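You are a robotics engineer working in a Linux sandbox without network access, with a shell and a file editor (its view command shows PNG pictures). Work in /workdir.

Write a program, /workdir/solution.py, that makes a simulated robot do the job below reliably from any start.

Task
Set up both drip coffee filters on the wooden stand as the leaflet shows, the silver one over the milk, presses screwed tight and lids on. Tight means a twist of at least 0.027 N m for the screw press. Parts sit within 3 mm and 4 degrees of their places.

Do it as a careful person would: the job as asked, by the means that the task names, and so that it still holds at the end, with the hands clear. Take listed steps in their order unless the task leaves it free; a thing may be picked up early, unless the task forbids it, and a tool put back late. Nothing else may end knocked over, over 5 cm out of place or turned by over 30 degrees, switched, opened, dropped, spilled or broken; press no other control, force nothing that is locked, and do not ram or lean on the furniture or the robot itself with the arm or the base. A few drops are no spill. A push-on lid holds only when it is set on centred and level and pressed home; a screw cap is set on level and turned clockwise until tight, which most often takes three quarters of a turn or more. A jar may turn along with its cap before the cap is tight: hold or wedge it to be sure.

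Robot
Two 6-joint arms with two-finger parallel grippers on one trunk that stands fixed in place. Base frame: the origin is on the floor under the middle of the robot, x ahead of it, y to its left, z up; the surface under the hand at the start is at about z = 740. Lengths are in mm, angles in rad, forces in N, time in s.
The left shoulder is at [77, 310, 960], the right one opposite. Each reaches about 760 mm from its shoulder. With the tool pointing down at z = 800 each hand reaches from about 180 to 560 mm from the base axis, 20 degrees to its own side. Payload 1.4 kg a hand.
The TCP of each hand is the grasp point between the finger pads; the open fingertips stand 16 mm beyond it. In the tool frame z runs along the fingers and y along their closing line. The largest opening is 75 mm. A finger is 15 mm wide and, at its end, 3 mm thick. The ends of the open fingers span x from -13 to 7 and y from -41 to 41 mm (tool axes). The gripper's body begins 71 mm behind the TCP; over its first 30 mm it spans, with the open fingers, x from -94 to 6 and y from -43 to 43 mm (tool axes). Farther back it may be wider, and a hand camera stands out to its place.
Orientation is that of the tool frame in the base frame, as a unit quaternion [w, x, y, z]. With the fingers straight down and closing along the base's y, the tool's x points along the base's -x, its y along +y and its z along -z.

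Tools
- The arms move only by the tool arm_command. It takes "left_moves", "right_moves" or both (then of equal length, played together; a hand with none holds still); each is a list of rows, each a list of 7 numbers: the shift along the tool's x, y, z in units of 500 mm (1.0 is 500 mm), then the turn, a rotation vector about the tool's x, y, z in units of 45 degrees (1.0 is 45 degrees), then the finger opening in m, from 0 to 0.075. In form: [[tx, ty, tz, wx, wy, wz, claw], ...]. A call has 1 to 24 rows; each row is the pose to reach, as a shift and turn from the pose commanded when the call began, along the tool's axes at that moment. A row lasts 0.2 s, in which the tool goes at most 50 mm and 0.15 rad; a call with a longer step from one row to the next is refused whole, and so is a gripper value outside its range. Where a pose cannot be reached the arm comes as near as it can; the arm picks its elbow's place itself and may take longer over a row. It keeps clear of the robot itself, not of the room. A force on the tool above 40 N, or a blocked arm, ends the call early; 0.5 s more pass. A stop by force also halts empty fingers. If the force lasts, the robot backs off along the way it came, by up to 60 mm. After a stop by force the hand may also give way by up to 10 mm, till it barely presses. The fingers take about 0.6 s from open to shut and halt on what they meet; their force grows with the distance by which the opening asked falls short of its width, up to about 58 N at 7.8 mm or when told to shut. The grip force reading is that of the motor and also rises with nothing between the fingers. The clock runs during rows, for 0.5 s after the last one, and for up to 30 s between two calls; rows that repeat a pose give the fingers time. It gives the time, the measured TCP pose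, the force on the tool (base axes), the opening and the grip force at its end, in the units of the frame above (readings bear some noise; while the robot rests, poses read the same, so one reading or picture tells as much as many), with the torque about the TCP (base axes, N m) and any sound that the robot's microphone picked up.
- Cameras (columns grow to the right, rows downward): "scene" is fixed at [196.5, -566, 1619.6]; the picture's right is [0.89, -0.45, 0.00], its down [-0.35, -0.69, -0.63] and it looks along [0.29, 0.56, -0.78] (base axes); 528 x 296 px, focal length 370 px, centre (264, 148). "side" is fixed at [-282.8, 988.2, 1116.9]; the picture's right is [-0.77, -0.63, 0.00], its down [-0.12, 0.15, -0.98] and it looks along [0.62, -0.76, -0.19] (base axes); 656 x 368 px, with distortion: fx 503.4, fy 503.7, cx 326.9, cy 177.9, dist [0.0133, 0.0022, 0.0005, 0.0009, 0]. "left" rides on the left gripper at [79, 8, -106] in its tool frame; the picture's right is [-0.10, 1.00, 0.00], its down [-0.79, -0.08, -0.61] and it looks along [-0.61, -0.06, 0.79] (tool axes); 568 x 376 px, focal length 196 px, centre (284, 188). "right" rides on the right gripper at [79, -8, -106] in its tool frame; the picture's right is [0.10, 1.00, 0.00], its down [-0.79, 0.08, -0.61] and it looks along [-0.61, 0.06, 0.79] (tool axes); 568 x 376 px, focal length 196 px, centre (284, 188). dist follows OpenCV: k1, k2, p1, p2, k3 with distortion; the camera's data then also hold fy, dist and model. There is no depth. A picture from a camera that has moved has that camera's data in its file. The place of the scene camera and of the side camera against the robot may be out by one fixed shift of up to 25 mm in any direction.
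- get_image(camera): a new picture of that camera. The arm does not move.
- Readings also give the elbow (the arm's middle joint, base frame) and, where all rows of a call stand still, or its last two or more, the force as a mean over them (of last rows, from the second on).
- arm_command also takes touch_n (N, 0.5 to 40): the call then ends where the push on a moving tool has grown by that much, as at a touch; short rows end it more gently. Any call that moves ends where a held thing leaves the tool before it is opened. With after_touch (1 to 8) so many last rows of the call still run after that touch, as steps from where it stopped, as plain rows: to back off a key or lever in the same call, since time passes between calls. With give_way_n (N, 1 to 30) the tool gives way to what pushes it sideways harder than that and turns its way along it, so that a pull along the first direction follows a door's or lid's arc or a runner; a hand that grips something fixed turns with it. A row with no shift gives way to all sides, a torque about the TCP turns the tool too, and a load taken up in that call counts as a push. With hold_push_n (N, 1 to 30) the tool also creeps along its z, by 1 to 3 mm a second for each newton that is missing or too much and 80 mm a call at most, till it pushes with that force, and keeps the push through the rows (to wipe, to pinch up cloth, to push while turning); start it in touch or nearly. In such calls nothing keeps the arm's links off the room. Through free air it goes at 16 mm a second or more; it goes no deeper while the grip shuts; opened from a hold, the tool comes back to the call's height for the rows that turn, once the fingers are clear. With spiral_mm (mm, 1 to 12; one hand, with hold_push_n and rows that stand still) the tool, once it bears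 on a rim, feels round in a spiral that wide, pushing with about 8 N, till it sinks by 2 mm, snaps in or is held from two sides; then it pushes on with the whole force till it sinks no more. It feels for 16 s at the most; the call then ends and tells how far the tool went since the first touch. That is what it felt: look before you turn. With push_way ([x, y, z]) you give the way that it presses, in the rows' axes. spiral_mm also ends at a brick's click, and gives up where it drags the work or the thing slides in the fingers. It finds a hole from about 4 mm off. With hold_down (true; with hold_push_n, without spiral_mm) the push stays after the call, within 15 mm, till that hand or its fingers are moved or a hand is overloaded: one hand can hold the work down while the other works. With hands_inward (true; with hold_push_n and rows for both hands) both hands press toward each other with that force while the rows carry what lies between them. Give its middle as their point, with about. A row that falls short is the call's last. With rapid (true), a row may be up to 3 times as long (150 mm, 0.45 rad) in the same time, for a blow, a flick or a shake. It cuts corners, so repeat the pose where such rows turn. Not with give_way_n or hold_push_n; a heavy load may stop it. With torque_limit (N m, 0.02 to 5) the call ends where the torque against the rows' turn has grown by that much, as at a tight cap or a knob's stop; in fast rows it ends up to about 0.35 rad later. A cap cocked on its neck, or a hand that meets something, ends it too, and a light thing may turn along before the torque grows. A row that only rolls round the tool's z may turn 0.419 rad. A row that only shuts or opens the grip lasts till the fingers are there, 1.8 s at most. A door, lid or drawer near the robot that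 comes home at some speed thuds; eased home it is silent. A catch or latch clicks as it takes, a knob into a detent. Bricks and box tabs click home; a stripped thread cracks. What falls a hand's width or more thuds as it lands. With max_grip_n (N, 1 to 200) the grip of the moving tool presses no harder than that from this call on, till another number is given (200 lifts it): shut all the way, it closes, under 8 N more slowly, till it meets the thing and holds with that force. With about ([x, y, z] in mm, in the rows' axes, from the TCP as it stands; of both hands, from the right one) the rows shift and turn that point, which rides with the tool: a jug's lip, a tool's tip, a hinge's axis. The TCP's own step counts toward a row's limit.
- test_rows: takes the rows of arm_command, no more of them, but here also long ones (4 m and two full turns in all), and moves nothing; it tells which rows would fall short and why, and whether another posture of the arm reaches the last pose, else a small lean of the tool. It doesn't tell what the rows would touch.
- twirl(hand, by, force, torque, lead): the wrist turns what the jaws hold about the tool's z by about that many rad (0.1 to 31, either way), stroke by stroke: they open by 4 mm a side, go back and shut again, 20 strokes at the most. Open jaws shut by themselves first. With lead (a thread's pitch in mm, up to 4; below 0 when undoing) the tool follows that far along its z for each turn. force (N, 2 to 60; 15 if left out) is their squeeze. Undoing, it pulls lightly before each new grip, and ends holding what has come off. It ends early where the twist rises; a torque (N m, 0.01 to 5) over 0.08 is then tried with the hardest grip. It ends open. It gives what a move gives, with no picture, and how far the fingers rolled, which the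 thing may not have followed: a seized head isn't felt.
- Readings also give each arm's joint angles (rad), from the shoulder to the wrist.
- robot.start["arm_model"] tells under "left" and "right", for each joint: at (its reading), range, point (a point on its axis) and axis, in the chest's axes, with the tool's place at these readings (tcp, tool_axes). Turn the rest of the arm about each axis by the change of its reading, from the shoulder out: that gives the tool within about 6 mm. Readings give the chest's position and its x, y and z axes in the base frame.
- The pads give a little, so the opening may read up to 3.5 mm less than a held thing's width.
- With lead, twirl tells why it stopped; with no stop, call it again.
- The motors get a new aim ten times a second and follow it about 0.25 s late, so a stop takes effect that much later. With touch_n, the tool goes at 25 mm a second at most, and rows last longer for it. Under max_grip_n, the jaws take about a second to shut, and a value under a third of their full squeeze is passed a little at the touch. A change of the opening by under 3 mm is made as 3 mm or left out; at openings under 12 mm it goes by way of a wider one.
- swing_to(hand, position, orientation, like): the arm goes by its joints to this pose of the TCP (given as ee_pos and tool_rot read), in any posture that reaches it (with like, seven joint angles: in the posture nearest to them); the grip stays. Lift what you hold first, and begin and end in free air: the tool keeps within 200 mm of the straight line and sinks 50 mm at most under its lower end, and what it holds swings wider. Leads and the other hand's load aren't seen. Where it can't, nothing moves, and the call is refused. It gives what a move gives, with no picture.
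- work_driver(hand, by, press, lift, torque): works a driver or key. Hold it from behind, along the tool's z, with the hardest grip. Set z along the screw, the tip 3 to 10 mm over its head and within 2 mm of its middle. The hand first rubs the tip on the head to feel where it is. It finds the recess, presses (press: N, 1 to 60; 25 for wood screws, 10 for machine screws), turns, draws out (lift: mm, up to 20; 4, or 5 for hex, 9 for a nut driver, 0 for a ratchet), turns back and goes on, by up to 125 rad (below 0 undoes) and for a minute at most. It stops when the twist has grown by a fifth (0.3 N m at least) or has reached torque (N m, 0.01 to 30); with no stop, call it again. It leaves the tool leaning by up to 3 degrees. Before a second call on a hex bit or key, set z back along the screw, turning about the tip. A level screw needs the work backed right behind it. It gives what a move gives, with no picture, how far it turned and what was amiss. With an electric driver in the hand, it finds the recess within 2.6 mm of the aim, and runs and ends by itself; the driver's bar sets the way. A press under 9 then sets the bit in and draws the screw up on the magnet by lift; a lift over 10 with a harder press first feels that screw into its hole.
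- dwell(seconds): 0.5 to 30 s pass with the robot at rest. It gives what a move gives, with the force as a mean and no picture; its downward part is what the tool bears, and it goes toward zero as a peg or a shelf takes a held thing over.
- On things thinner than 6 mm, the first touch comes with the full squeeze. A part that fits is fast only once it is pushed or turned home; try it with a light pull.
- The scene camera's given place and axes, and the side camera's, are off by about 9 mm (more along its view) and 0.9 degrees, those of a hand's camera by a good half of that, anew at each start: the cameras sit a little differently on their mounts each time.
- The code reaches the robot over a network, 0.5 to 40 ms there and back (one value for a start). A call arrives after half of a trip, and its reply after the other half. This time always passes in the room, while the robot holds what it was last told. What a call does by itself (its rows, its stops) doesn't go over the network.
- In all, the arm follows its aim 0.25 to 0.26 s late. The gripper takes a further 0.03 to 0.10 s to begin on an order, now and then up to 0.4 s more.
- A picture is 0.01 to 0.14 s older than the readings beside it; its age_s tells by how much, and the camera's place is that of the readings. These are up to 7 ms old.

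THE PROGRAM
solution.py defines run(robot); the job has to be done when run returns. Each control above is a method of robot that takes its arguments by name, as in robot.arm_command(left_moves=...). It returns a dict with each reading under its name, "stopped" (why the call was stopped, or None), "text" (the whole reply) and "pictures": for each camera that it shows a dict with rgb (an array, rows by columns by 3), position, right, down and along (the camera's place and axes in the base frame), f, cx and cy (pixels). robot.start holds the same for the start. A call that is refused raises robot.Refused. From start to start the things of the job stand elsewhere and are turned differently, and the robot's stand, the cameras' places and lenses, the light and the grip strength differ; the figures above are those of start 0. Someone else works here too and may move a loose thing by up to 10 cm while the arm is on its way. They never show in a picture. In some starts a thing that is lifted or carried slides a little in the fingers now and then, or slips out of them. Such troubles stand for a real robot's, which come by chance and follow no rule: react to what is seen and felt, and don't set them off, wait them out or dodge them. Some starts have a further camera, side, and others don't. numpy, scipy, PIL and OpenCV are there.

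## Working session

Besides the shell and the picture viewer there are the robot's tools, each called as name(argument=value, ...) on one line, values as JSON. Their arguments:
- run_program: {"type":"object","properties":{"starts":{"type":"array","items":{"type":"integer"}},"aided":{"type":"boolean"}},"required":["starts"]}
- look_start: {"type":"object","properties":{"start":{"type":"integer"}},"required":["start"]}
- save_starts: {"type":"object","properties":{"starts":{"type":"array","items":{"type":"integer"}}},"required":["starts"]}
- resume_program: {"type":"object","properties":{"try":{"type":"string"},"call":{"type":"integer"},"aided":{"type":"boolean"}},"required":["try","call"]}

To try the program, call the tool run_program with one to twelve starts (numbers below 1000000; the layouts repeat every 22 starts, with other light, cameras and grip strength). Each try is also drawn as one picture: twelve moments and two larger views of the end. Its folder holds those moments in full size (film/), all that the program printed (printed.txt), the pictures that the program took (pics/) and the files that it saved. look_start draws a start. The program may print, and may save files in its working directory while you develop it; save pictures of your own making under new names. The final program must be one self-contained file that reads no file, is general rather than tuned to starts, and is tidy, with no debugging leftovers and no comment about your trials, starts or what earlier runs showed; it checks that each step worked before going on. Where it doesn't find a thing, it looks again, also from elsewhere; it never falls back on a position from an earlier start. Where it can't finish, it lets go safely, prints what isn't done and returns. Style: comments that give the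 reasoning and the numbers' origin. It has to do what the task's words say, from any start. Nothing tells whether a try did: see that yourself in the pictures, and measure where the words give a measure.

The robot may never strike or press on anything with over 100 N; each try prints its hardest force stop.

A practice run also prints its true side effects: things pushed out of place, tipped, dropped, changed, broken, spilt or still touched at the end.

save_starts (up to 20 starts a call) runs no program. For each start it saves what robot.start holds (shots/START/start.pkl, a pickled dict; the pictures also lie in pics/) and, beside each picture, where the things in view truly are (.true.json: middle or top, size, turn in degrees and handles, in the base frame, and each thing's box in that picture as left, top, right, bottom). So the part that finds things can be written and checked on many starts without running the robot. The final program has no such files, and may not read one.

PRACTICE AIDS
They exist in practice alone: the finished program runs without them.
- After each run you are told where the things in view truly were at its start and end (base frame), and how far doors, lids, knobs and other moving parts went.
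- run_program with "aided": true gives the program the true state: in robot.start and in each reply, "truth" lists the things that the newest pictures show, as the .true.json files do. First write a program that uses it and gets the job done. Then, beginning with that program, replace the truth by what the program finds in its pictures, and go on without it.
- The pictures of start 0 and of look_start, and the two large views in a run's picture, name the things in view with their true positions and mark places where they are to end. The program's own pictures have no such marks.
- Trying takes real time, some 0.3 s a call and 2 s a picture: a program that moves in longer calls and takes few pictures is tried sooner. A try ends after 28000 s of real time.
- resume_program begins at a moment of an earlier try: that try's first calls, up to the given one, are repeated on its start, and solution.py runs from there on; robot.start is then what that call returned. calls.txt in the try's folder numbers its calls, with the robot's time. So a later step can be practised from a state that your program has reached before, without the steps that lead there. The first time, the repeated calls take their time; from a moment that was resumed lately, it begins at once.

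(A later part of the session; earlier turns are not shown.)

run_program(starts=[0,1,3,7,9,13], aided=true)

```text
start 0: the program ran to its end; ended at 328 s after 176 calls; force stops 0; side effects: none; picture: runs/032_start0/film.png
truly, at the start (base frame, mm): wooden coffee stand middle [475.0, -27.0, 750.0], turned 171.0 degrees; glass of condensed milk middle [628.0, 272.0, 789.0], turned -165.0 degrees; silver filter saucer middle [542.0, -183.0, 756.0], turned 147.0 degrees; silver filter chamber middle [620.0, 400.0, 774.0], turned 61.0 degrees; silver filter lid middle [460.0, 390.0, 760.0], turned -117.0 degrees; empty coffee tumbler middle [649.0, -217.0, 789.0], turned -23.0 degrees; red filter saucer middle [490.0, 215.0, 756.0], turned -79.0 degrees; red filter chamber middle [571.0, -356.0, 774.0], turned 41.0 degrees; red filter lid middle [475.0, -347.0, 760.0], turned -55.0 degrees; screw press middle [666.0, 190.0, 764.0], turned -105.0 degrees; screw press middle [668.0, -314.0, 764.0], turned -29.0 degrees; coffee glass board middle [552.0, 293.0, 744.0], turned -79.0 degrees; blue washing trug middle [585.0, -567.0, 782.0], turned 180.0 degrees; yellow t-shirt middle [594.0, -570.0, 777.0], its own corners (two of the hem, then the upper outer ends) [[590.0, -491.0, 746.0], [598.0, -563.0, 746.0], [496.0, -619.0, 746.0], [671.0, -516.0, 746.0]], the middle of its top edge [571.0, -654.0, 750.0], 21% lying open; drip filter board middle [572.0, -312.0, 744.0], turned -90.0 degrees
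truly, at the end (base frame, mm): wooden coffee stand middle [475.0, -27.0, 750.0], turned 171.0 degrees; glass of condensed milk middle [628.0, 272.0, 789.0], turned -165.0 degrees; silver filter saucer middle [542.0, -183.0, 756.0], turned 147.0 degrees; silver filter chamber middle [620.0, 400.0, 774.0], turned 61.0 degrees; silver filter lid middle [460.0, 390.0, 760.0], turned -117.0 degrees; empty coffee tumbler middle [649.0, -217.0, 789.0], turned -23.0 degrees; red filter saucer middle [490.0, 215.0, 756.0], turned -79.0 degrees; red filter chamber middle [571.0, -356.0, 774.0], turned 41.0 degrees; red filter lid middle [475.0, -347.0, 760.0], turned -55.0 degrees; screw press middle [666.0, 190.0, 764.0], turned -105.0 degrees; screw press middle [668.0, -314.0, 764.0], turned -29.0 degrees; coffee glass board middle [552.0, 293.0, 744.0], turned -79.0 degrees; blue washing trug middle [585.0, -567.0, 782.0], turned 180.0 degrees; yellow t-shirt middle [594.0, -570.0, 777.0], its own corners (two of the hem, then the upper outer ends) [[590.0, -491.0, 746.0], [598.0, -563.0, 746.0], [496.0, -619.0, 746.0], [671.0, -516.0, 746.0]], the middle of its top edge [571.0, -654.0, 750.0], 21% lying open; drip filter board middle [572.0, -312.0, 744.0], turned -90.0 degrees
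reds TROUBLE no lay
redp TROUBLE no lay
silp TROUBLE no lay

start 1: the program ran to its end; ended at 328 s after 176 calls; force stops 0; side effects: none; picture: runs/032_start1/film.png
truly, at the start (base frame, mm): wooden coffee stand middle [457.0, 56.0, 750.0], turned 55.0 degrees; glass of condensed milk middle [665.0, 315.0, 789.0], turned -163.0 degrees; silver filter saucer middle [439.0, -211.0, 754.0], turned -140.0 degrees; silver filter chamber middle [622.0, 427.0, 774.0], turned -179.0 degrees; silver filter lid middle [540.0, 275.0, 760.0], turned -120.0 degrees; empty coffee tumbler middle [649.0, -263.0, 789.0], turned -65.0 degrees; red filter saucer middle [439.0, 311.0, 754.0], turned 10.0 degrees; red filter chamber middle [565.0, -172.0, 774.0], turned 42.0 degrees; red filter lid middle [481.0, -345.0, 760.0], turned 149.0 degrees; screw press middle [491.0, 439.0, 764.0], turned -171.0 degrees; screw press middle [649.0, -174.0, 764.0], turned 69.0 degrees; blue washing trug middle [585.0, -517.0, 782.0], turned 180.0 degrees; yellow t-shirt middle [594.0, -520.0, 777.0], its own corners (two of the hem, then the upper outer ends) [[590.0, -441.0, 746.0], [598.0, -513.0, 746.0], [496.0, -569.0, 746.0], [671.0, -466.0, 746.0]], the middle of its top edge [571.0, -604.0, 750.0], 21% lying open; coffee glass board middle [572.0, 350.0, 744.0], turned -90.0 degrees; drip filter board middle [572.0, -262.0, 744.0], turned -90.0 degrees
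truly, at the end (base frame, mm): wooden coffee stand middle [457.0, 56.0, 750.0], turned 55.0 degrees; glass of condensed milk middle [665.0, 315.0, 789.0], turned -163.0 degrees; silver filter saucer middle [439.0, -211.0, 754.0], turned -140.0 degrees; silver filter chamber middle [622.0, 427.0, 774.0], turned -179.0 degrees; silver filter lid middle [540.0, 275.0, 760.0], turned -120.0 degrees; empty coffee tumbler middle [649.0, -263.0, 789.0], turned -65.0 degrees; red filter saucer middle [439.0, 311.0, 754.0], turned 10.0 degrees; red filter chamber middle [565.0, -172.0, 774.0], turned 42.0 degrees; red filter lid middle [481.0, -345.0, 760.0], turned 149.0 degrees; screw press middle [491.0, 439.0, 764.0], turned -171.0 degrees; screw press middle [649.0, -174.0, 764.0], turned 69.0 degrees; blue washing trug middle [585.0, -517.0, 782.0], turned 180.0 degrees; yellow t-shirt middle [594.0, -520.0, 777.0], its own corners (two of the hem, then the upper outer ends) [[590.0, -441.0, 746.0], [598.0, -513.0, 746.0], [496.0, -569.0, 746.0], [671.0, -466.0, 746.0]], the middle of its top edge [571.0, -604.0, 750.0], 21% lying open; coffee glass board middle [572.0, 350.0, 744.0], turned -90.0 degrees; drip filter board middle [572.0, -262.0, 744.0], turned -90.0 degrees
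reds TROUBLE no lay
redp TROUBLE no lay
silp TROUBLE no lay

start 3: the program ran to its end; ended at 325 s after 177 calls; force stops 0; side effects: none; picture: runs/032_start3/film.png
truly, at the start (base frame, mm): wooden coffee stand middle [489.0, 55.0, 750.0], turned -167.0 degrees; glass of condensed milk middle [665.0, 300.0, 789.0], turned -163.0 degrees; silver filter saucer middle [522.0, -145.0, 756.0], turned -18.0 degrees; silver filter chamber middle [599.0, 476.0, 772.0], turned -127.0 degrees; silver filter lid middle [448.0, 462.0, 759.0], turned 69.0 degrees; empty coffee tumbler middle [710.0, -179.0, 787.0], turned -104.0 degrees; red filter saucer middle [453.0, 335.0, 756.0], turned 148.0 degrees; red filter chamber middle [666.0, -342.0, 774.0], turned 90.0 degrees; red filter lid middle [560.0, -257.0, 760.0], turned -118.0 degrees; screw press middle [655.0, 385.0, 764.0], turned -78.0 degrees; screw press middle [647.0, -261.0, 764.0], turned -100.0 degrees; yellow t-shirt middle [594.0, -520.0, 777.0], its own corners (two of the hem, then the upper outer ends) [[590.0, -441.0, 746.0], [598.0, -513.0, 746.0], [496.0, -569.0, 746.0], [671.0, -466.0, 746.0]], the middle of its top edge [571.0, -604.0, 750.0], 21% lying open; blue washing trug middle [585.0, -517.0, 782.0], turned 180.0 degrees; drip filter board middle [572.0, -262.0, 744.0], turned -90.0 degrees; coffee glass board middle [561.0, 337.0, 744.0], turned -93.0 degrees
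truly, at the end (base frame, mm): wooden coffee stand middle [489.0, 55.0, 750.0], turned -167.0 degrees; glass of condensed milk middle [665.0, 300.0, 789.0], turned -163.0 degrees; silver filter saucer middle [522.0, -145.0, 756.0], turned -18.0 degrees; silver filter chamber middle [599.0, 476.0, 772.0], turned -127.0 degrees; silver filter lid middle [448.0, 462.0, 759.0], turned 69.0 degrees; empty coffee tumbler middle [710.0, -179.0, 787.0], turned -104.0 degrees; red filter saucer middle [453.0, 335.0, 756.0], turned 148.0 degrees; red filter chamber middle [666.0, -342.0, 774.0], turned 90.0 degrees; red filter lid middle [560.0, -257.0, 760.0], turned -118.0 degrees; screw press middle [655.0, 385.0, 764.0], turned -78.0 degrees; screw press middle [647.0, -261.0, 764.0], turned -100.0 degrees; blue washing trug middle [585.0, -517.0, 782.0], turned 180.0 degrees; yellow t-shirt middle [594.0, -520.0, 777.0], its own corners (two of the hem, then the upper outer ends) [[590.0, -441.0, 746.0], [598.0, -513.0, 746.0], [496.0, -569.0, 746.0], [671.0, -466.0, 746.0]], the middle of its top edge [571.0, -604.0, 750.0], 21% lying open; coffee glass board middle [561.0, 337.0, 744.0], turned -93.0 degrees; drip filter board middle [572.0, -262.0, 744.0], turned -90.0 degrees
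sils TROUBLE no lay
silp TROUBLE no lay
redp TROUBLE no lay

start 7: the program ran to its end; ended at 322 s after 176 calls; force stops 0; side effects: none; picture: runs/032_start7/film.png
truly, at the start (base frame, mm): wooden coffee stand middle [462.0, 29.0, 750.0], turned 15.0 degrees; glass of condensed milk middle [653.0, 175.0, 789.0], turned -87.0 degrees; silver filter saucer middle [509.0, -185.0, 756.0], turned 128.0 degrees; silver filter chamber middle [554.0, 179.0, 774.0], turned -179.0 degrees; silver filter lid middle [530.0, 346.0, 760.0], turned 24.0 degrees; empty coffee tumbler middle [622.0, -223.0, 789.0], turned -173.0 degrees; red filter saucer middle [457.0, 221.0, 756.0], turned 67.0 degrees; red filter chamber middle [653.0, -335.0, 774.0], turned -60.0 degrees; red filter lid middle [513.0, -401.0, 760.0], turned 84.0 degrees; screw press middle [440.0, 410.0, 763.0], turned 47.0 degrees; screw press middle [504.0, -310.0, 764.0], turned -48.0 degrees; coffee glass board middle [560.0, 272.0, 744.0], turned -90.0 degrees; blue washing trug middle [585.0, -567.0, 782.0], turned 180.0 degrees; yellow t-shirt middle [594.0, -570.0, 777.0], its own corners (two of the hem, then the upper outer ends) [[590.0, -491.0, 746.0], [598.0, -563.0, 746.0], [496.0, -619.0, 746.0], [671.0, -516.0, 746.0]], the middle of its top edge [571.0, -654.0, 750.0], 21% lying open; drip filter board middle [572.0, -312.0, 744.0], turned -90.0 degrees
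truly, at the end (base frame, mm): wooden coffee stand middle [462.0, 29.0, 750.0], turned 15.0 degrees; glass of condensed milk middle [653.0, 175.0, 789.0], turned -87.0 degrees; silver filter saucer middle [509.0, -185.0, 756.0], turned 128.0 degrees; silver filter chamber middle [554.0, 179.0, 774.0], turned -179.0 degrees; silver filter lid middle [530.0, 346.0, 760.0], turned 24.0 degrees; empty coffee tumbler middle [622.0, -223.0, 789.0], turned -173.0 degrees; red filter saucer middle [457.0, 221.0, 756.0], turned 67.0 degrees; red filter chamber middle [653.0, -335.0, 774.0], turned -60.0 degrees; red filter lid middle [513.0, -401.0, 760.0], turned 84.0 degrees; screw press middle [440.0, 410.0, 763.0], turned 47.0 degrees; screw press middle [504.0, -310.0, 764.0], turned -48.0 degrees; blue washing trug middle [585.0, -567.0, 782.0], turned 180.0 degrees; yellow t-shirt middle [594.0, -570.0, 777.0], its own corners (two of the hem, then the upper outer ends) [[590.0, -491.0, 746.0], [598.0, -563.0, 746.0], [496.0, -619.0, 746.0], [671.0, -516.0, 746.0]], the middle of its top edge [571.0, -654.0, 750.0], 21% lying open; drip filter board middle [572.0, -312.0, 744.0], turned -90.0 degrees; coffee glass board middle [560.0, 272.0, 744.0], turned -90.0 degrees
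reds TROUBLE no lay
redp TROUBLE no lay
silp TROUBLE no lay

start 9: the program ran to its end; ended at 326 s after 178 calls; force stops 0; side effects: none; picture: runs/032_start9/film.png
truly, at the start (base frame, mm): wooden coffee stand middle [488.0, 7.0, 750.0], turned 168.0 degrees; glass of condensed milk middle [651.0, 180.0, 789.0], turned 138.0 degrees; silver filter saucer middle [468.0, -173.0, 756.0], turned 50.0 degrees; silver filter chamber middle [665.0, 295.0, 774.0], turned 165.0 degrees; silver filter lid middle [500.0, 358.0, 760.0], turned -57.0 degrees; empty coffee tumbler middle [558.0, -366.0, 789.0], turned -112.0 degrees; red filter saucer middle [478.0, 224.0, 756.0], turned -48.0 degrees; red filter chamber middle [676.0, -361.0, 774.0], turned 132.0 degrees; red filter lid middle [452.0, -327.0, 760.0], turned 87.0 degrees; screw press middle [615.0, 389.0, 764.0], turned -154.0 degrees; screw press middle [582.0, -281.0, 764.0], turned 180.0 degrees; yellow t-shirt middle [594.0, -570.0, 777.0], its own corners (two of the hem, then the upper outer ends) [[590.0, -491.0, 746.0], [598.0, -563.0, 746.0], [496.0, -619.0, 746.0], [671.0, -516.0, 746.0]], the middle of its top edge [571.0, -654.0, 750.0], 21% lying open; blue washing trug middle [585.0, -567.0, 782.0], turned 180.0 degrees; coffee glass board middle [569.0, 277.0, 744.0], turned -87.0 degrees; drip filter board middle [560.0, -282.0, 744.0], turned -89.0 degrees
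truly, at the end (base frame, mm): wooden coffee stand middle [488.0, 7.0, 750.0], turned 168.0 degrees; glass of condensed milk middle [651.0, 180.0, 789.0], turned 138.0 degrees; silver filter saucer middle [468.0, -173.0, 756.0], turned 50.0 degrees; silver filter chamber middle [665.0, 295.0, 774.0], turned 165.0 degrees; silver filter lid middle [500.0, 358.0, 760.0], turned -57.0 degrees; empty coffee tumbler middle [558.0, -366.0, 789.0], turned -112.0 degrees; red filter saucer middle [478.0, 224.0, 756.0], turned -48.0 degrees; red filter chamber middle [676.0, -361.0, 774.0], turned 132.0 degrees; red filter lid middle [452.0, -327.0, 760.0], turned 87.0 degrees; screw press middle [615.0, 389.0, 764.0], turned -154.0 degrees; screw press middle [582.0, -281.0, 764.0], turned 180.0 degrees; blue washing trug middle [585.0, -567.0, 782.0], turned 180.0 degrees; yellow t-shirt middle [594.0, -570.0, 777.0], its own corners (two of the hem, then the upper outer ends) [[590.0, -491.0, 746.0], [598.0, -563.0, 746.0], [496.0, -619.0, 746.0], [671.0, -516.0, 746.0]], the middle of its top edge [571.0, -654.0, 750.0], 21% lying open; drip filter board middle [560.0, -282.0, 744.0], turned -89.0 degrees; coffee glass board middle [569.0, 277.0, 744.0], turned -87.0 degrees
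reds TROUBLE no lay
redp TROUBLE no lay
silp TROUBLE no lay

start 13: the program ran to its end; ended at 323 s after 176 calls; force stops 0; side effects: none; picture: runs/032_start13/film.png
truly, at the start (base frame, mm): wooden coffee stand middle [531.0, 34.0, 750.0], turned 59.0 degrees; glass of condensed milk middle [641.0, 297.0, 789.0], turned -82.0 degrees; silver filter saucer middle [480.0, -178.0, 756.0], turned -117.0 degrees; silver filter chamber middle [489.0, 378.0, 774.0], turned -60.0 degrees; silver filter lid middle [510.0, 482.0, 760.0], turned 130.0 degrees; empty coffee tumbler middle [650.0, -162.0, 789.0], turned 159.0 degrees; red filter saucer middle [486.0, 252.0, 756.0], turned 45.0 degrees; red filter chamber middle [664.0, -329.0, 774.0], turned 146.0 degrees; red filter lid middle [482.0, -334.0, 760.0], turned 10.0 degrees; screw press middle [601.0, 367.0, 764.0], turned -99.0 degrees; screw press middle [577.0, -302.0, 764.0], turned -44.0 degrees; coffee glass board middle [556.0, 360.0, 744.0], turned -82.0 degrees; blue washing trug middle [585.0, -517.0, 782.0], turned 180.0 degrees; yellow t-shirt middle [594.0, -520.0, 777.0], its own corners (two of the hem, then the upper outer ends) [[590.0, -441.0, 746.0], [598.0, -513.0, 746.0], [496.0, -569.0, 746.0], [671.0, -466.0, 746.0]], the middle of its top edge [571.0, -604.0, 750.0], 21% lying open; drip filter board middle [572.0, -262.0, 744.0], turned -90.0 degrees
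truly, at the end (base frame, mm): wooden coffee stand middle [531.0, 34.0, 750.0], turned 59.0 degrees; glass of condensed milk middle [641.0, 297.0, 789.0], turned -82.0 degrees; silver filter saucer middle [480.0, -178.0, 756.0], turned -117.0 degrees; silver filter chamber middle [489.0, 378.0, 774.0], turned -60.0 degrees; silver filter lid middle [510.0, 482.0, 760.0], turned 130.0 degrees; empty coffee tumbler middle [650.0, -162.0, 789.0], turned 159.0 degrees; red filter saucer middle [486.0, 252.0, 756.0], turned 45.0 degrees; red filter chamber middle [664.0, -329.0, 774.0], turned 146.0 degrees; red filter lid middle [482.0, -334.0, 760.0], turned 10.0 degrees; screw press middle [601.0, 367.0, 764.0], turned -99.0 degrees; screw press middle [577.0, -302.0, 764.0], turned -44.0 degrees; coffee glass board middle [556.0, 360.0, 744.0], turned -82.0 degrees; blue washing trug middle [585.0, -517.0, 782.0], turned 180.0 degrees; yellow t-shirt middle [594.0, -520.0, 777.0], its own corners (two of the hem, then the upper outer ends) [[590.0, -441.0, 746.0], [598.0, -513.0, 746.0], [496.0, -569.0, 746.0], [671.0, -466.0, 746.0]], the middle of its top edge [571.0, -604.0, 750.0], 21% lying open; drip filter board middle [572.0, -262.0, 744.0], turned -90.0 degrees
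reds TROUBLE no lay
redp TROUBLE no lay
silp TROUBLE no lay
```

```bash
cd /workdir; ls; ls src dev runs | head -150; wc -l src/*.py
```

```text
__pycache__
dev
pics
runs
shots
solution.py
src
src_020
src_024
src_025
src_026
src_027
src_028
src_031
start0
dev:
ba.pkl
base0.py
base1.py
base2.py
build.sh
cal0.pkl
cal13.pkl
cal5.pkl
cal9.pkl
calib.py
cand.pkl
e1.py
e2.py
e3.py
e4.py
e5.py
e6.py
e7.py
ed.py
ends.py
exp1.py
exp2.py
exp3.py
exp4.py
exp5.py
exp6.py
exp7.py
f1.pkl
f2.pkl
fing.pkl
fing.py
fing2.py
fitarm.py
fitarm2.py
hook.py
id1.py
id2.py
kin.py
later.py
lg.sh
lib5.py
lying.py
m1.pkl
m2.pkl
mksnaps.py
mont.py
ov.py
play.pkl
poses.pkl
replay.py
show.py
snap.py
sol020.py
sv.py
t1.py
t10.py
t11.py
t12.py
t12b.py
t13.py
t14.py
t15.py
t16.py
t17.py
t18.py
t19.py
t2.py
t20.py
t21.py
t22.py
t23.py
t24.py
t25.py
t26.py
t27.py
t28.py
t29.py
t3.py
t30.py
t31.py
t32.py
t33.py
t33s.py
t34.py
t35.py
t36.py
t37.py
t38.py
t4.py
t40.py
t41.py
t42.py
t43.py
t44.py
t45.py
t46.py
t47.py
t48.py
t49.py
t5.py
t50.py
t51.py
t52.py
t53.py
t54.py
t55.py
t56.py
t57.py
t58.py
t59.py
t6.py
t60.py
t61.py
t62.py
t63.py
t64.py
t65.py
t7.py
t8.py
t9.py
truth.py
vt.py

runs:
003_start1
004_start0
005_start0
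005_start13
005_start5
005_start9
006_start0
007_start0
008_start0
009_start0
010_start0
011_start0
012_start0
013_start0
014_start0
015_start0
015_start1
015_start2
015_start3
016_start0
016_start1
016_start10
016_start2
016_start3
016_start4
   92 src/a_geometry.py
  288 src/b_things.py
  259 src/c_vision.py
  152 src/d_arm.py
  209 src/e_finding.py
  143 src/f_planning.py
  620 src/g_job.py
 1763 total
```

```bash
cd /workdir; cp -r src src_032; cat src/a_geometry.py src/b_things.py
```

```text
import contextlib
import copy
import itertools
from dataclasses import dataclass, replace

import cv2
import numpy as np

UP = np.array([0.0, 0.0, 1.0])
TABLE = 740.0
BOARD = 748.0


def rot(vector):
    return cv2.Rodrigues(np.asarray(vector, float))[0]


def rotvec(matrix):
    skew = np.array([matrix[2, 1] - matrix[1, 2], matrix[0, 2] - matrix[2, 0], matrix[1, 0] - matrix[0, 1]]) / 2
    sine = norm(skew)
    return skew if sine < 1e-9 else skew * np.arctan2(sine, (np.trace(matrix) - 1) / 2) / sine


def norm(vector):
    return np.linalg.norm(vector, axis=-1)


def unit(vector):
    return vector / (norm(vector)[..., None] + 1e-12)


def nearest_rotation(matrix):
    u, _, v = np.linalg.svd(matrix)
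    return u @ v


def leaning(axis):
    """The shortest turn that takes the vertical to this axis."""
    return rot(unit(np.cross(UP, axis)) * np.arccos(np.clip(axis[2], -1, 1)))


def facing(yaw, tilt):
    """The tool pointing down, tipped forward by tilt and headed along yaw (degrees), its jaws level."""
    return rot(UP * np.radians(yaw)) @ rot([0, -np.radians(tilt), 0]) @ np.diag([-1.0, 1.0, -1.0])


JOINTS = [0, 1, 3, 4, 5, 6]


class Chain:
    def __init__(self, start, hand):
        model, chest = start["arm_model"][hand], np.array(start["chest position"])
        self.zero = np.array(model["at"])[JOINTS]
        self.low, self.high = np.array(model["range"])[JOINTS].T
        self.points = np.array(model["point"])[JOINTS] + chest
        self.axes = unit(np.array(model["axis"])[JOINTS])
        self.tcp = np.array(model["tcp"]) + chest
        self.tool = nearest_rotation(np.array(model["tool_axes"]).T)
        # Restate the chain with the first joint at 0 and the three wrist axes square to each other.
        square = self.zero.copy()
        square[0], square[4] = 0, np.pi / 2
        self.tcp, self.tool, self.points, self.axes = self.forward(square)
        self.zero = square
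        self.wrist = self.points[5] + self.axes[5] * ((self.points[4] - self.points[5]) @ self.axes[5])
        self.wrist_axes = np.array([self.axes[3], self.axes[4], np.cross(self.axes[3], self.axes[4])]).T

    def forward(self, q):
        turn, shift, points, axes = np.eye(3), np.zeros(3), [], []
        for point, axis, angle in zip(self.points, self.axes, q - self.zero):
            points.append(turn @ point + shift)
            axes.append(turn @ axis)
            turn = turn @ rot(axis * angle)
            shift = points[-1] - turn @ point
        return turn @ self.tcp + shift, turn @ self.tool, np.array(points), np.array(axes)

    def inverse(self, position, tool, bend=(-np.inf, np.inf)):
        """The joint angles for this pose, or for the nearest one with the elbow's angle inside of bend."""
        turn = tool @ self.tool.T
        wrist = position + turn @ (self.wrist - self.tcp) - self.points[0]
        yaw = np.arctan2(wrist[1], wrist[0])
        back = rot(-UP * yaw)
        m = self.wrist_axes.T @ back @ turn @ self.wrist_axes
        pitch, swing, roll = np.arctan2(-m[1, 2], m[2, 2]), np.arcsin(m[0, 2]), np.arctan2(m[0, 1], m[0, 0])
        # Shoulder and elbow make a triangle in the arm's plane, written here as complex numbers z + ix.
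        flat = lambda v: complex(v[2], v[0])
        upper, fore = flat(self.points[2] - self.points[1]), flat(self.points[3] - self.points[2])
        goal = flat(back @ wrist + self.points[0] - self.points[1])
        goal -= flat(self.wrist - self.points[3]) * np.exp(1j * pitch)
        cosine = (abs(goal) ** 2 - abs(upper) ** 2 - abs(fore) ** 2) / (2 * abs(upper) * abs(fore))
        elbow = np.clip(np.arccos(np.clip(cosine, -1, 1)) - np.angle(fore / upper), *(bend - self.zero[2]))
        shoulder = np.angle(goal / (upper + fore * np.exp(1j * elbow)))
        return self.zero + [yaw * self.axes[0, 2], shoulder, elbow, pitch - shoulder - elbow, swing, roll]


@dataclass(eq=False)
class Shape:
    """A round part, measured up from its foot."""

    name: str
    rims: list
    walls: list
    discs: list
    height: float
    rise: float
    entry: float
    grip_height: float
    grip_width: float
    opening: float
    leeway: tuple
    sure: float
    plain: float
    weight: float = 0.3

    @property
    def radius(self):
        return max(wall[0] for wall in self.walls)

    def foot(self, place, axis):
        """Where the foot is when the part stands, leans or lies with its middle over this place."""
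        rise = axis[..., 2:]
        lift = np.max([radius * np.sqrt(1 - rise ** 2) - height * rise for radius, *ends in self.walls for height in ends], 0)
        return place - axis * [1, 1, 0] * self.height / 2 + UP * lift * (rise < 0.5)


ALL, NEAR, FAR = 0, 1, -1
GLASS = Shape("glass", rims=[(28.2, 82, ALL), (24.6, 82, ALL), (27.5, 0.5, NEAR)], walls=[(28, 0, 82)], discs=[],
              height=82, rise=0, entry=10, grip_height=58, grip_width=55.5, opening=70, leeway=(3, 5),
              sure=0.24, plain=0.45, weight=1.6)
SAUCER = Shape("saucer", rims=[(40, 8, FAR), (39.7, 6.4, NEAR), (27.5, 17, FAR), (29.3, 17, NEAR), (29.2, 8.3, NEAR)],
               walls=[(23.5, 0, 6), (40, 6, 8), (29.3, 8, 17)], discs=[(40, 7)],
               height=17, rise=76, entry=6, grip_height=15.5, grip_width=58.8, opening=72, leeway=(3, 2.3),
               sure=0.41, plain=0.6)
CHAMBER = Shape("chamber", rims=[(24.1, 52, ALL), (25.7, 0.4, NEAR)], walls=[(26, 0, 52)], discs=[(26, 0)],
                height=52, rise=8, entry=9, grip_height=34, grip_width=51.5, opening=65, leeway=(3, 4),
                sure=0.43, plain=0.56)
PRESS = Shape("press", rims=[(21.8, 2, FAR), (21.8, 0, NEAR), (6.8, 33, FAR)],
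              walls=[(22, 0, 2), (4.4, 2, 21), (7, 21, 33)], discs=[(22, 1), (7, 32)],
              height=33, rise=21, entry=31, grip_height=28.5, grip_width=13.8, opening=23, leeway=(2.5, 2.3),
              sure=0.29, plain=0.55)
LID = Shape("lid", rims=[(29, 7, FAR), (29, 6, NEAR), (6.2, 24.6, FAR), (6.4, 13.3, NEAR)],
            walls=[(22.5, 0, 6), (29, 6, 7), (6.5, 13, 25)], discs=[(28.6, 6.5), (18, 10), (6.5, 24)],
            height=25, rise=46, entry=6, grip_height=21.5, grip_width=12.8, opening=30, leeway=(2.5, 2.3),
            sure=0.39, plain=0.7)
UPTURNED = replace(SAUCER, rims=[(40, 11, FAR), (39.7, 9.4, NEAR), (23.3, 17, NEAR), (23.5, 11.3, NEAR)],
                   walls=[(29.3, 0, 9), (40, 9, 11), (23.5, 11, 17)], discs=[(40, 10)],
                   grip_height=18.5, grip_width=47, opening=62, leeway=(3, 1.5))

STAND_HALF = np.array([115.0, 60.0])
STAND_TOP = 761.0
RECESS_FLOOR = 751.0
RECESS_RADIUS = 29.4
RECESS_AT = 60.0


class Unknown:
    """Numbers that the pictures refine: how far they now lie from their prior, and how far they may."""

    def __init__(self, spread):
        self.spread = np.array(spread, float)
        self.value = np.zeros(len(self.spread))


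class Thing:
    def __init__(self, position, turn):
        self.put(position, turn)

    def put(self, position, turn, spread=np.zeros(6), pivot=0.0):
        """Take this pose as the prior. It may shift along and turn round its own axes, about a point pivot mm up."""
        self.prior, self.axes, self.pivot, self.error = (np.array(position, float), turn), turn, pivot, Unknown(spread)

    def start_at(self, position, turn):
        """Let the next fit begin at this pose, though it is still drawn toward the prior."""
        shift = position - self.prior[0] + (turn - self.prior[1])[:, 2] * self.pivot
        value = np.concatenate([shift @ self.axes, rotvec(turn @ self.prior[1].T) @ self.axes])
        self.error.value = value * (self.error.spread > 0)

    def loosen(self, spread):
        self.put(self.position, self.turn, spread)

    @property
    def position(self):
        swung = (self.prior[1] - self.turn)[:, 2] * self.pivot if self.pivot else 0
        return self.prior[0] + self.axes @ self.error.value[:3] + swung

    @property
    def turn(self):
        return rot(self.axes @ self.error.value[3:]) @ self.prior[1]

    def twists(self):
        return np.vstack([slides(self.axes.T), turns(self.position + self.turn[:, 2] * self.pivot, self.axes.T)])


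def slides(directions):
    return np.hstack([directions, np.zeros_like(directions)])


def turns(points, directions):
    return np.hstack([np.cross(points, directions), directions])


def line(start, end, count):
    share = (np.arange(count) + 0.5)[:, None] / count
    return np.hstack([start + share * np.subtract(end, start), np.tile(unit(np.subtract(end, start)), (count, 1))])


def arc(radius, height, start, end, count):
    angle = start + (end - start) * (np.arange(count) + 0.5) / count
    c, s, zero = np.cos(angle), np.sin(angle), np.zeros(count)
    return np.array([radius * c, radius * s, zero + height, -s, c, zero]).T


def outline(shape, distance, step):
    """Points and tangents of the edges seen from this distance along x, one every step mm."""
    pieces = []
    for radius, height, side in shape.rims:
        graze = np.arccos(radius / max(distance, radius))
        start, end = {ALL: (0, 2 * np.pi), NEAR: (-graze, graze), FAR: (graze, 2 * np.pi - graze)}[side]
        pieces.append(arc(radius, height, start, end, int(np.ceil(radius * (end - start) / step))))
    for radius, low, high in shape.walls:
        if high - low > 7:
            x = radius ** 2 / max(distance, radius)
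            for y in np.sqrt(radius ** 2 - x ** 2) * np.array([1, -1]):
                pieces.append(line([x, y, low], [x, y, high], int(np.ceil((high - low) / step))))
    return pieces


def toward(eye, position, axis):
    """Axes with z along the part's axis and x toward the eye, and the eye's distance from that axis."""
    across = np.cross(axis, eye - position)
    y = unit(across)
    return np.stack([np.cross(y, axis), y, axis + 0 * y], -1), norm(across)


def beyond(a, b):
    """The distance from a square corner, from the distances outside of its two faces; below 0 inside."""
    return np.hypot(np.maximum(a, 0), np.maximum(b, 0)) + np.minimum(np.maximum(a, b), 0)


class Part(Thing):
    def __init__(self, name, shape, position=np.zeros(3), axis=UP):
        super().__init__(position, leaning(axis))
        self.name, self.kind, self.shape = name, shape, shape
        self.below = None
        self.found = self.may_be_seated = self.seated = self.askew = self.tight = False
        self.places_tried, self.ways_tried = [], []

    @property
    def axis(self):
        return self.turn[:, 2]

    @property
    def lean(self):
        return np.degrees(np.arccos(min(self.axis[2], 1)))

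    @property
    def lies(self):
        return self.lean > 60

    @property
    def middle(self):
        return self.position + self.axis * self.shape.height / 2

    def edges(self, eye, step):
        frame, distance = toward(eye, self.position, self.axis)
        local = np.vstack(outline(self.shape, distance, step))
        return self.position + local[:, :3] @ frame.T, local[:, 3:] @ frame.T

    def distance(self, points):
        local = (points - self.position) @ self.turn
        out, up = norm(local[..., :2]), local[..., 2]
        return np.min([beyond(out - radius, np.maximum(low - up, up - high)) for radius, low, high in self.shape.walls], 0)

    def may_hide(self, eye, thing):
        aside = norm(np.cross(unit(thing.position - eye), self.position - eye))
        return self.shape is not GLASS and (aside < 130 or isinstance(thing, Stand))

    def hides(self, eye, points):
        hidden = np.zeros(len(points), bool)
        start, way = (points - self.position) @ self.turn, unit(eye - points) @ self.turn
        for radius, height in self.shape.discs:
            far = (height - start[:, 2]) / (way[:, 2] + 1e-9)
            hidden |= (far > 1) & (norm(start[:, :2] + far[:, None] * way[:, :2]) < radius - 0.5)
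        a, b = (way[:, :2] ** 2).sum(1), (start[:, :2] * way[:, :2]).sum(1)
        for radius, low, high in self.shape.walls:
            square = b ** 2 - a * ((start[:, :2] ** 2).sum(1) - (radius - 0.3) ** 2)
            for sign in (1, -1):
                far = (sign * np.sqrt(abs(square)) - b) / a
                height = start[:, 2] + far * way[:, 2]
                hidden |= (square > 0) & (far > 1) & (height > low) & (height < high) & (far < norm(eye - points))
        return hidden


class Box(Thing):
    def __init__(self, centre, yaw, half, top):
        super().__init__([*centre, TABLE], rot(UP * yaw))
        self.half, self.top = np.array(half), top

    def distance(self, points):
        outside = abs((points - self.position) @ self.turn)[..., :2] - self.half
        return beyond(beyond(outside[..., 0], outside[..., 1]), points[..., 2] - self.top)


BODY = [Box([0, 0], 0, [155, 480], 915), Box([0, 0], 0, [125, 130], 1500)]


class Trug(Box):
    def edges(self, eye, step):
        """The straight parts of the rim, between its rounded corners."""
        corners = np.column_stack([self.half * [[1, 1], [-1, 1], [-1, -1], [1, -1]], [self.top - TABLE] * 4])
        local = np.vstack([line(0.9 * a + 0.1 * b, 0.1 * a + 0.9 * b, 25) for a, b in zip(corners, np.roll(corners, -1, 0))])
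        return self.position + local[:, :3] @ self.turn.T, local[:, 3:] @ self.turn.T

    def may_hide(self, eye, thing):
        return False


class Stand(Box):
    name = "stand"

    def __init__(self, centre, yaw):
        super().__init__(centre, yaw, STAND_HALF, STAND_TOP)

    def recess(self, side):
        return self.position + self.turn @ [side * RECESS_AT, 0, RECESS_FLOOR - TABLE]

    def edges(self, eye, step):
        eye, top = (eye - self.position) @ self.turn, STAND_TOP - TABLE
        corners = STAND_HALF * [[1, 1], [-1, 1], [-1, -1], [1, -1]]
        pieces = [arc(RECESS_RADIUS, top, 0, 2 * np.pi, int(185 / step)) + [x, 0, 0, 0, 0, 0]
                  for x in (RECESS_AT, -RECESS_AT)]
        for a, b in zip(corners, np.roll(corners, -1, 0)):
            seen = (eye[:2] - a) @ unit(a + b) > 0
            for height in (top, 1.2) if seen else (top,):
                pieces.append(line([*a, height], [*b, height], int(norm(b - a) / step / 2)))
        local = np.vstack(pieces)
        return self.position + local[:, :3] @ self.turn.T, local[:, 3:] @ self.turn.T

    def may_hide(self, eye, thing):
        return thing is not self

    def hides(self, eye, points):
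        local = (points - self.position) @ self.turn
        return (abs(local[:, :2]) < STAND_HALF - 1).all(1) & (local[:, 2] < STAND_TOP - TABLE - 0.5)


# One finger in the tool frame, y counted from its inner face.
FINGER_BACK = np.array([[6.5, 2.2, 13.5], [6.5, 7.1, -12.5], [6.5, 24.0, -52.0]])
FINGER_FACE = np.array([[-6.0, 0, 11.5], [-14.0, 0, 3.0], [-26.0, 0, -14.5]])
FINGER_HULL = np.array([[7, 0, 16], [7, 3, 16], [-8, 0, 16], [-8, 3, 16], [7, 8, -13], [7, 0, -62], [7, 27, -62],
                        [-62, 0, -62], [-62, 27, -62]], float)
PALM_HULL = np.array([[x, y, z] for x in (7, -94) for y in (-62, 62) for z in (-58, -130)], float)


def on_finger(points, side, opening):
    return (points + [0, opening / 2, 0]) * [1, side, 1]


def finger_edges(opening):
    pieces = []
    for side in (1, -1):
        for corners in (FINGER_BACK, FINGER_FACE):
            corners = on_finger(corners, side, opening)
            pieces += [line(a, b, int(norm(b - a) / 3)) for a, b in zip(corners, corners[1:])]
    return np.vstack(pieces)


def grid(*steps):
    return np.stack(np.meshgrid(*steps, indexing="ij"), -1).reshape(-1, len(steps))


def hand_balls(opening):
    """The hand as balls in the tool frame, one row of x, y, z and radius each."""
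    finger = [[x, y, z, 0] for z in (16, 8, 0, -8, -16, -26, -36, -47, -58)
              for x in np.linspace(7, np.interp(z, [-58, 16], [-60, -8]), 3)
              for y in (opening / 2, opening / 2 + np.interp(z, [-58, -13, 16], [26, 7.5, 3]))]
    rack = grid([-3, -30, -56, -83], [0, 25, opening / 2 + 22], [-72, -92], [11])
    half = np.vstack([finger, rack])
    body = grid([-44], [0], [-115, -150, -190, -230], [48])
    camera = [[30, 0, -125, 12], [55, 0, -122, 12], [85, 5, -113, 19], [85, -5, -113, 19]]
    return np.vstack([half, half * [1, -1, 1, 1], body, camera])
```

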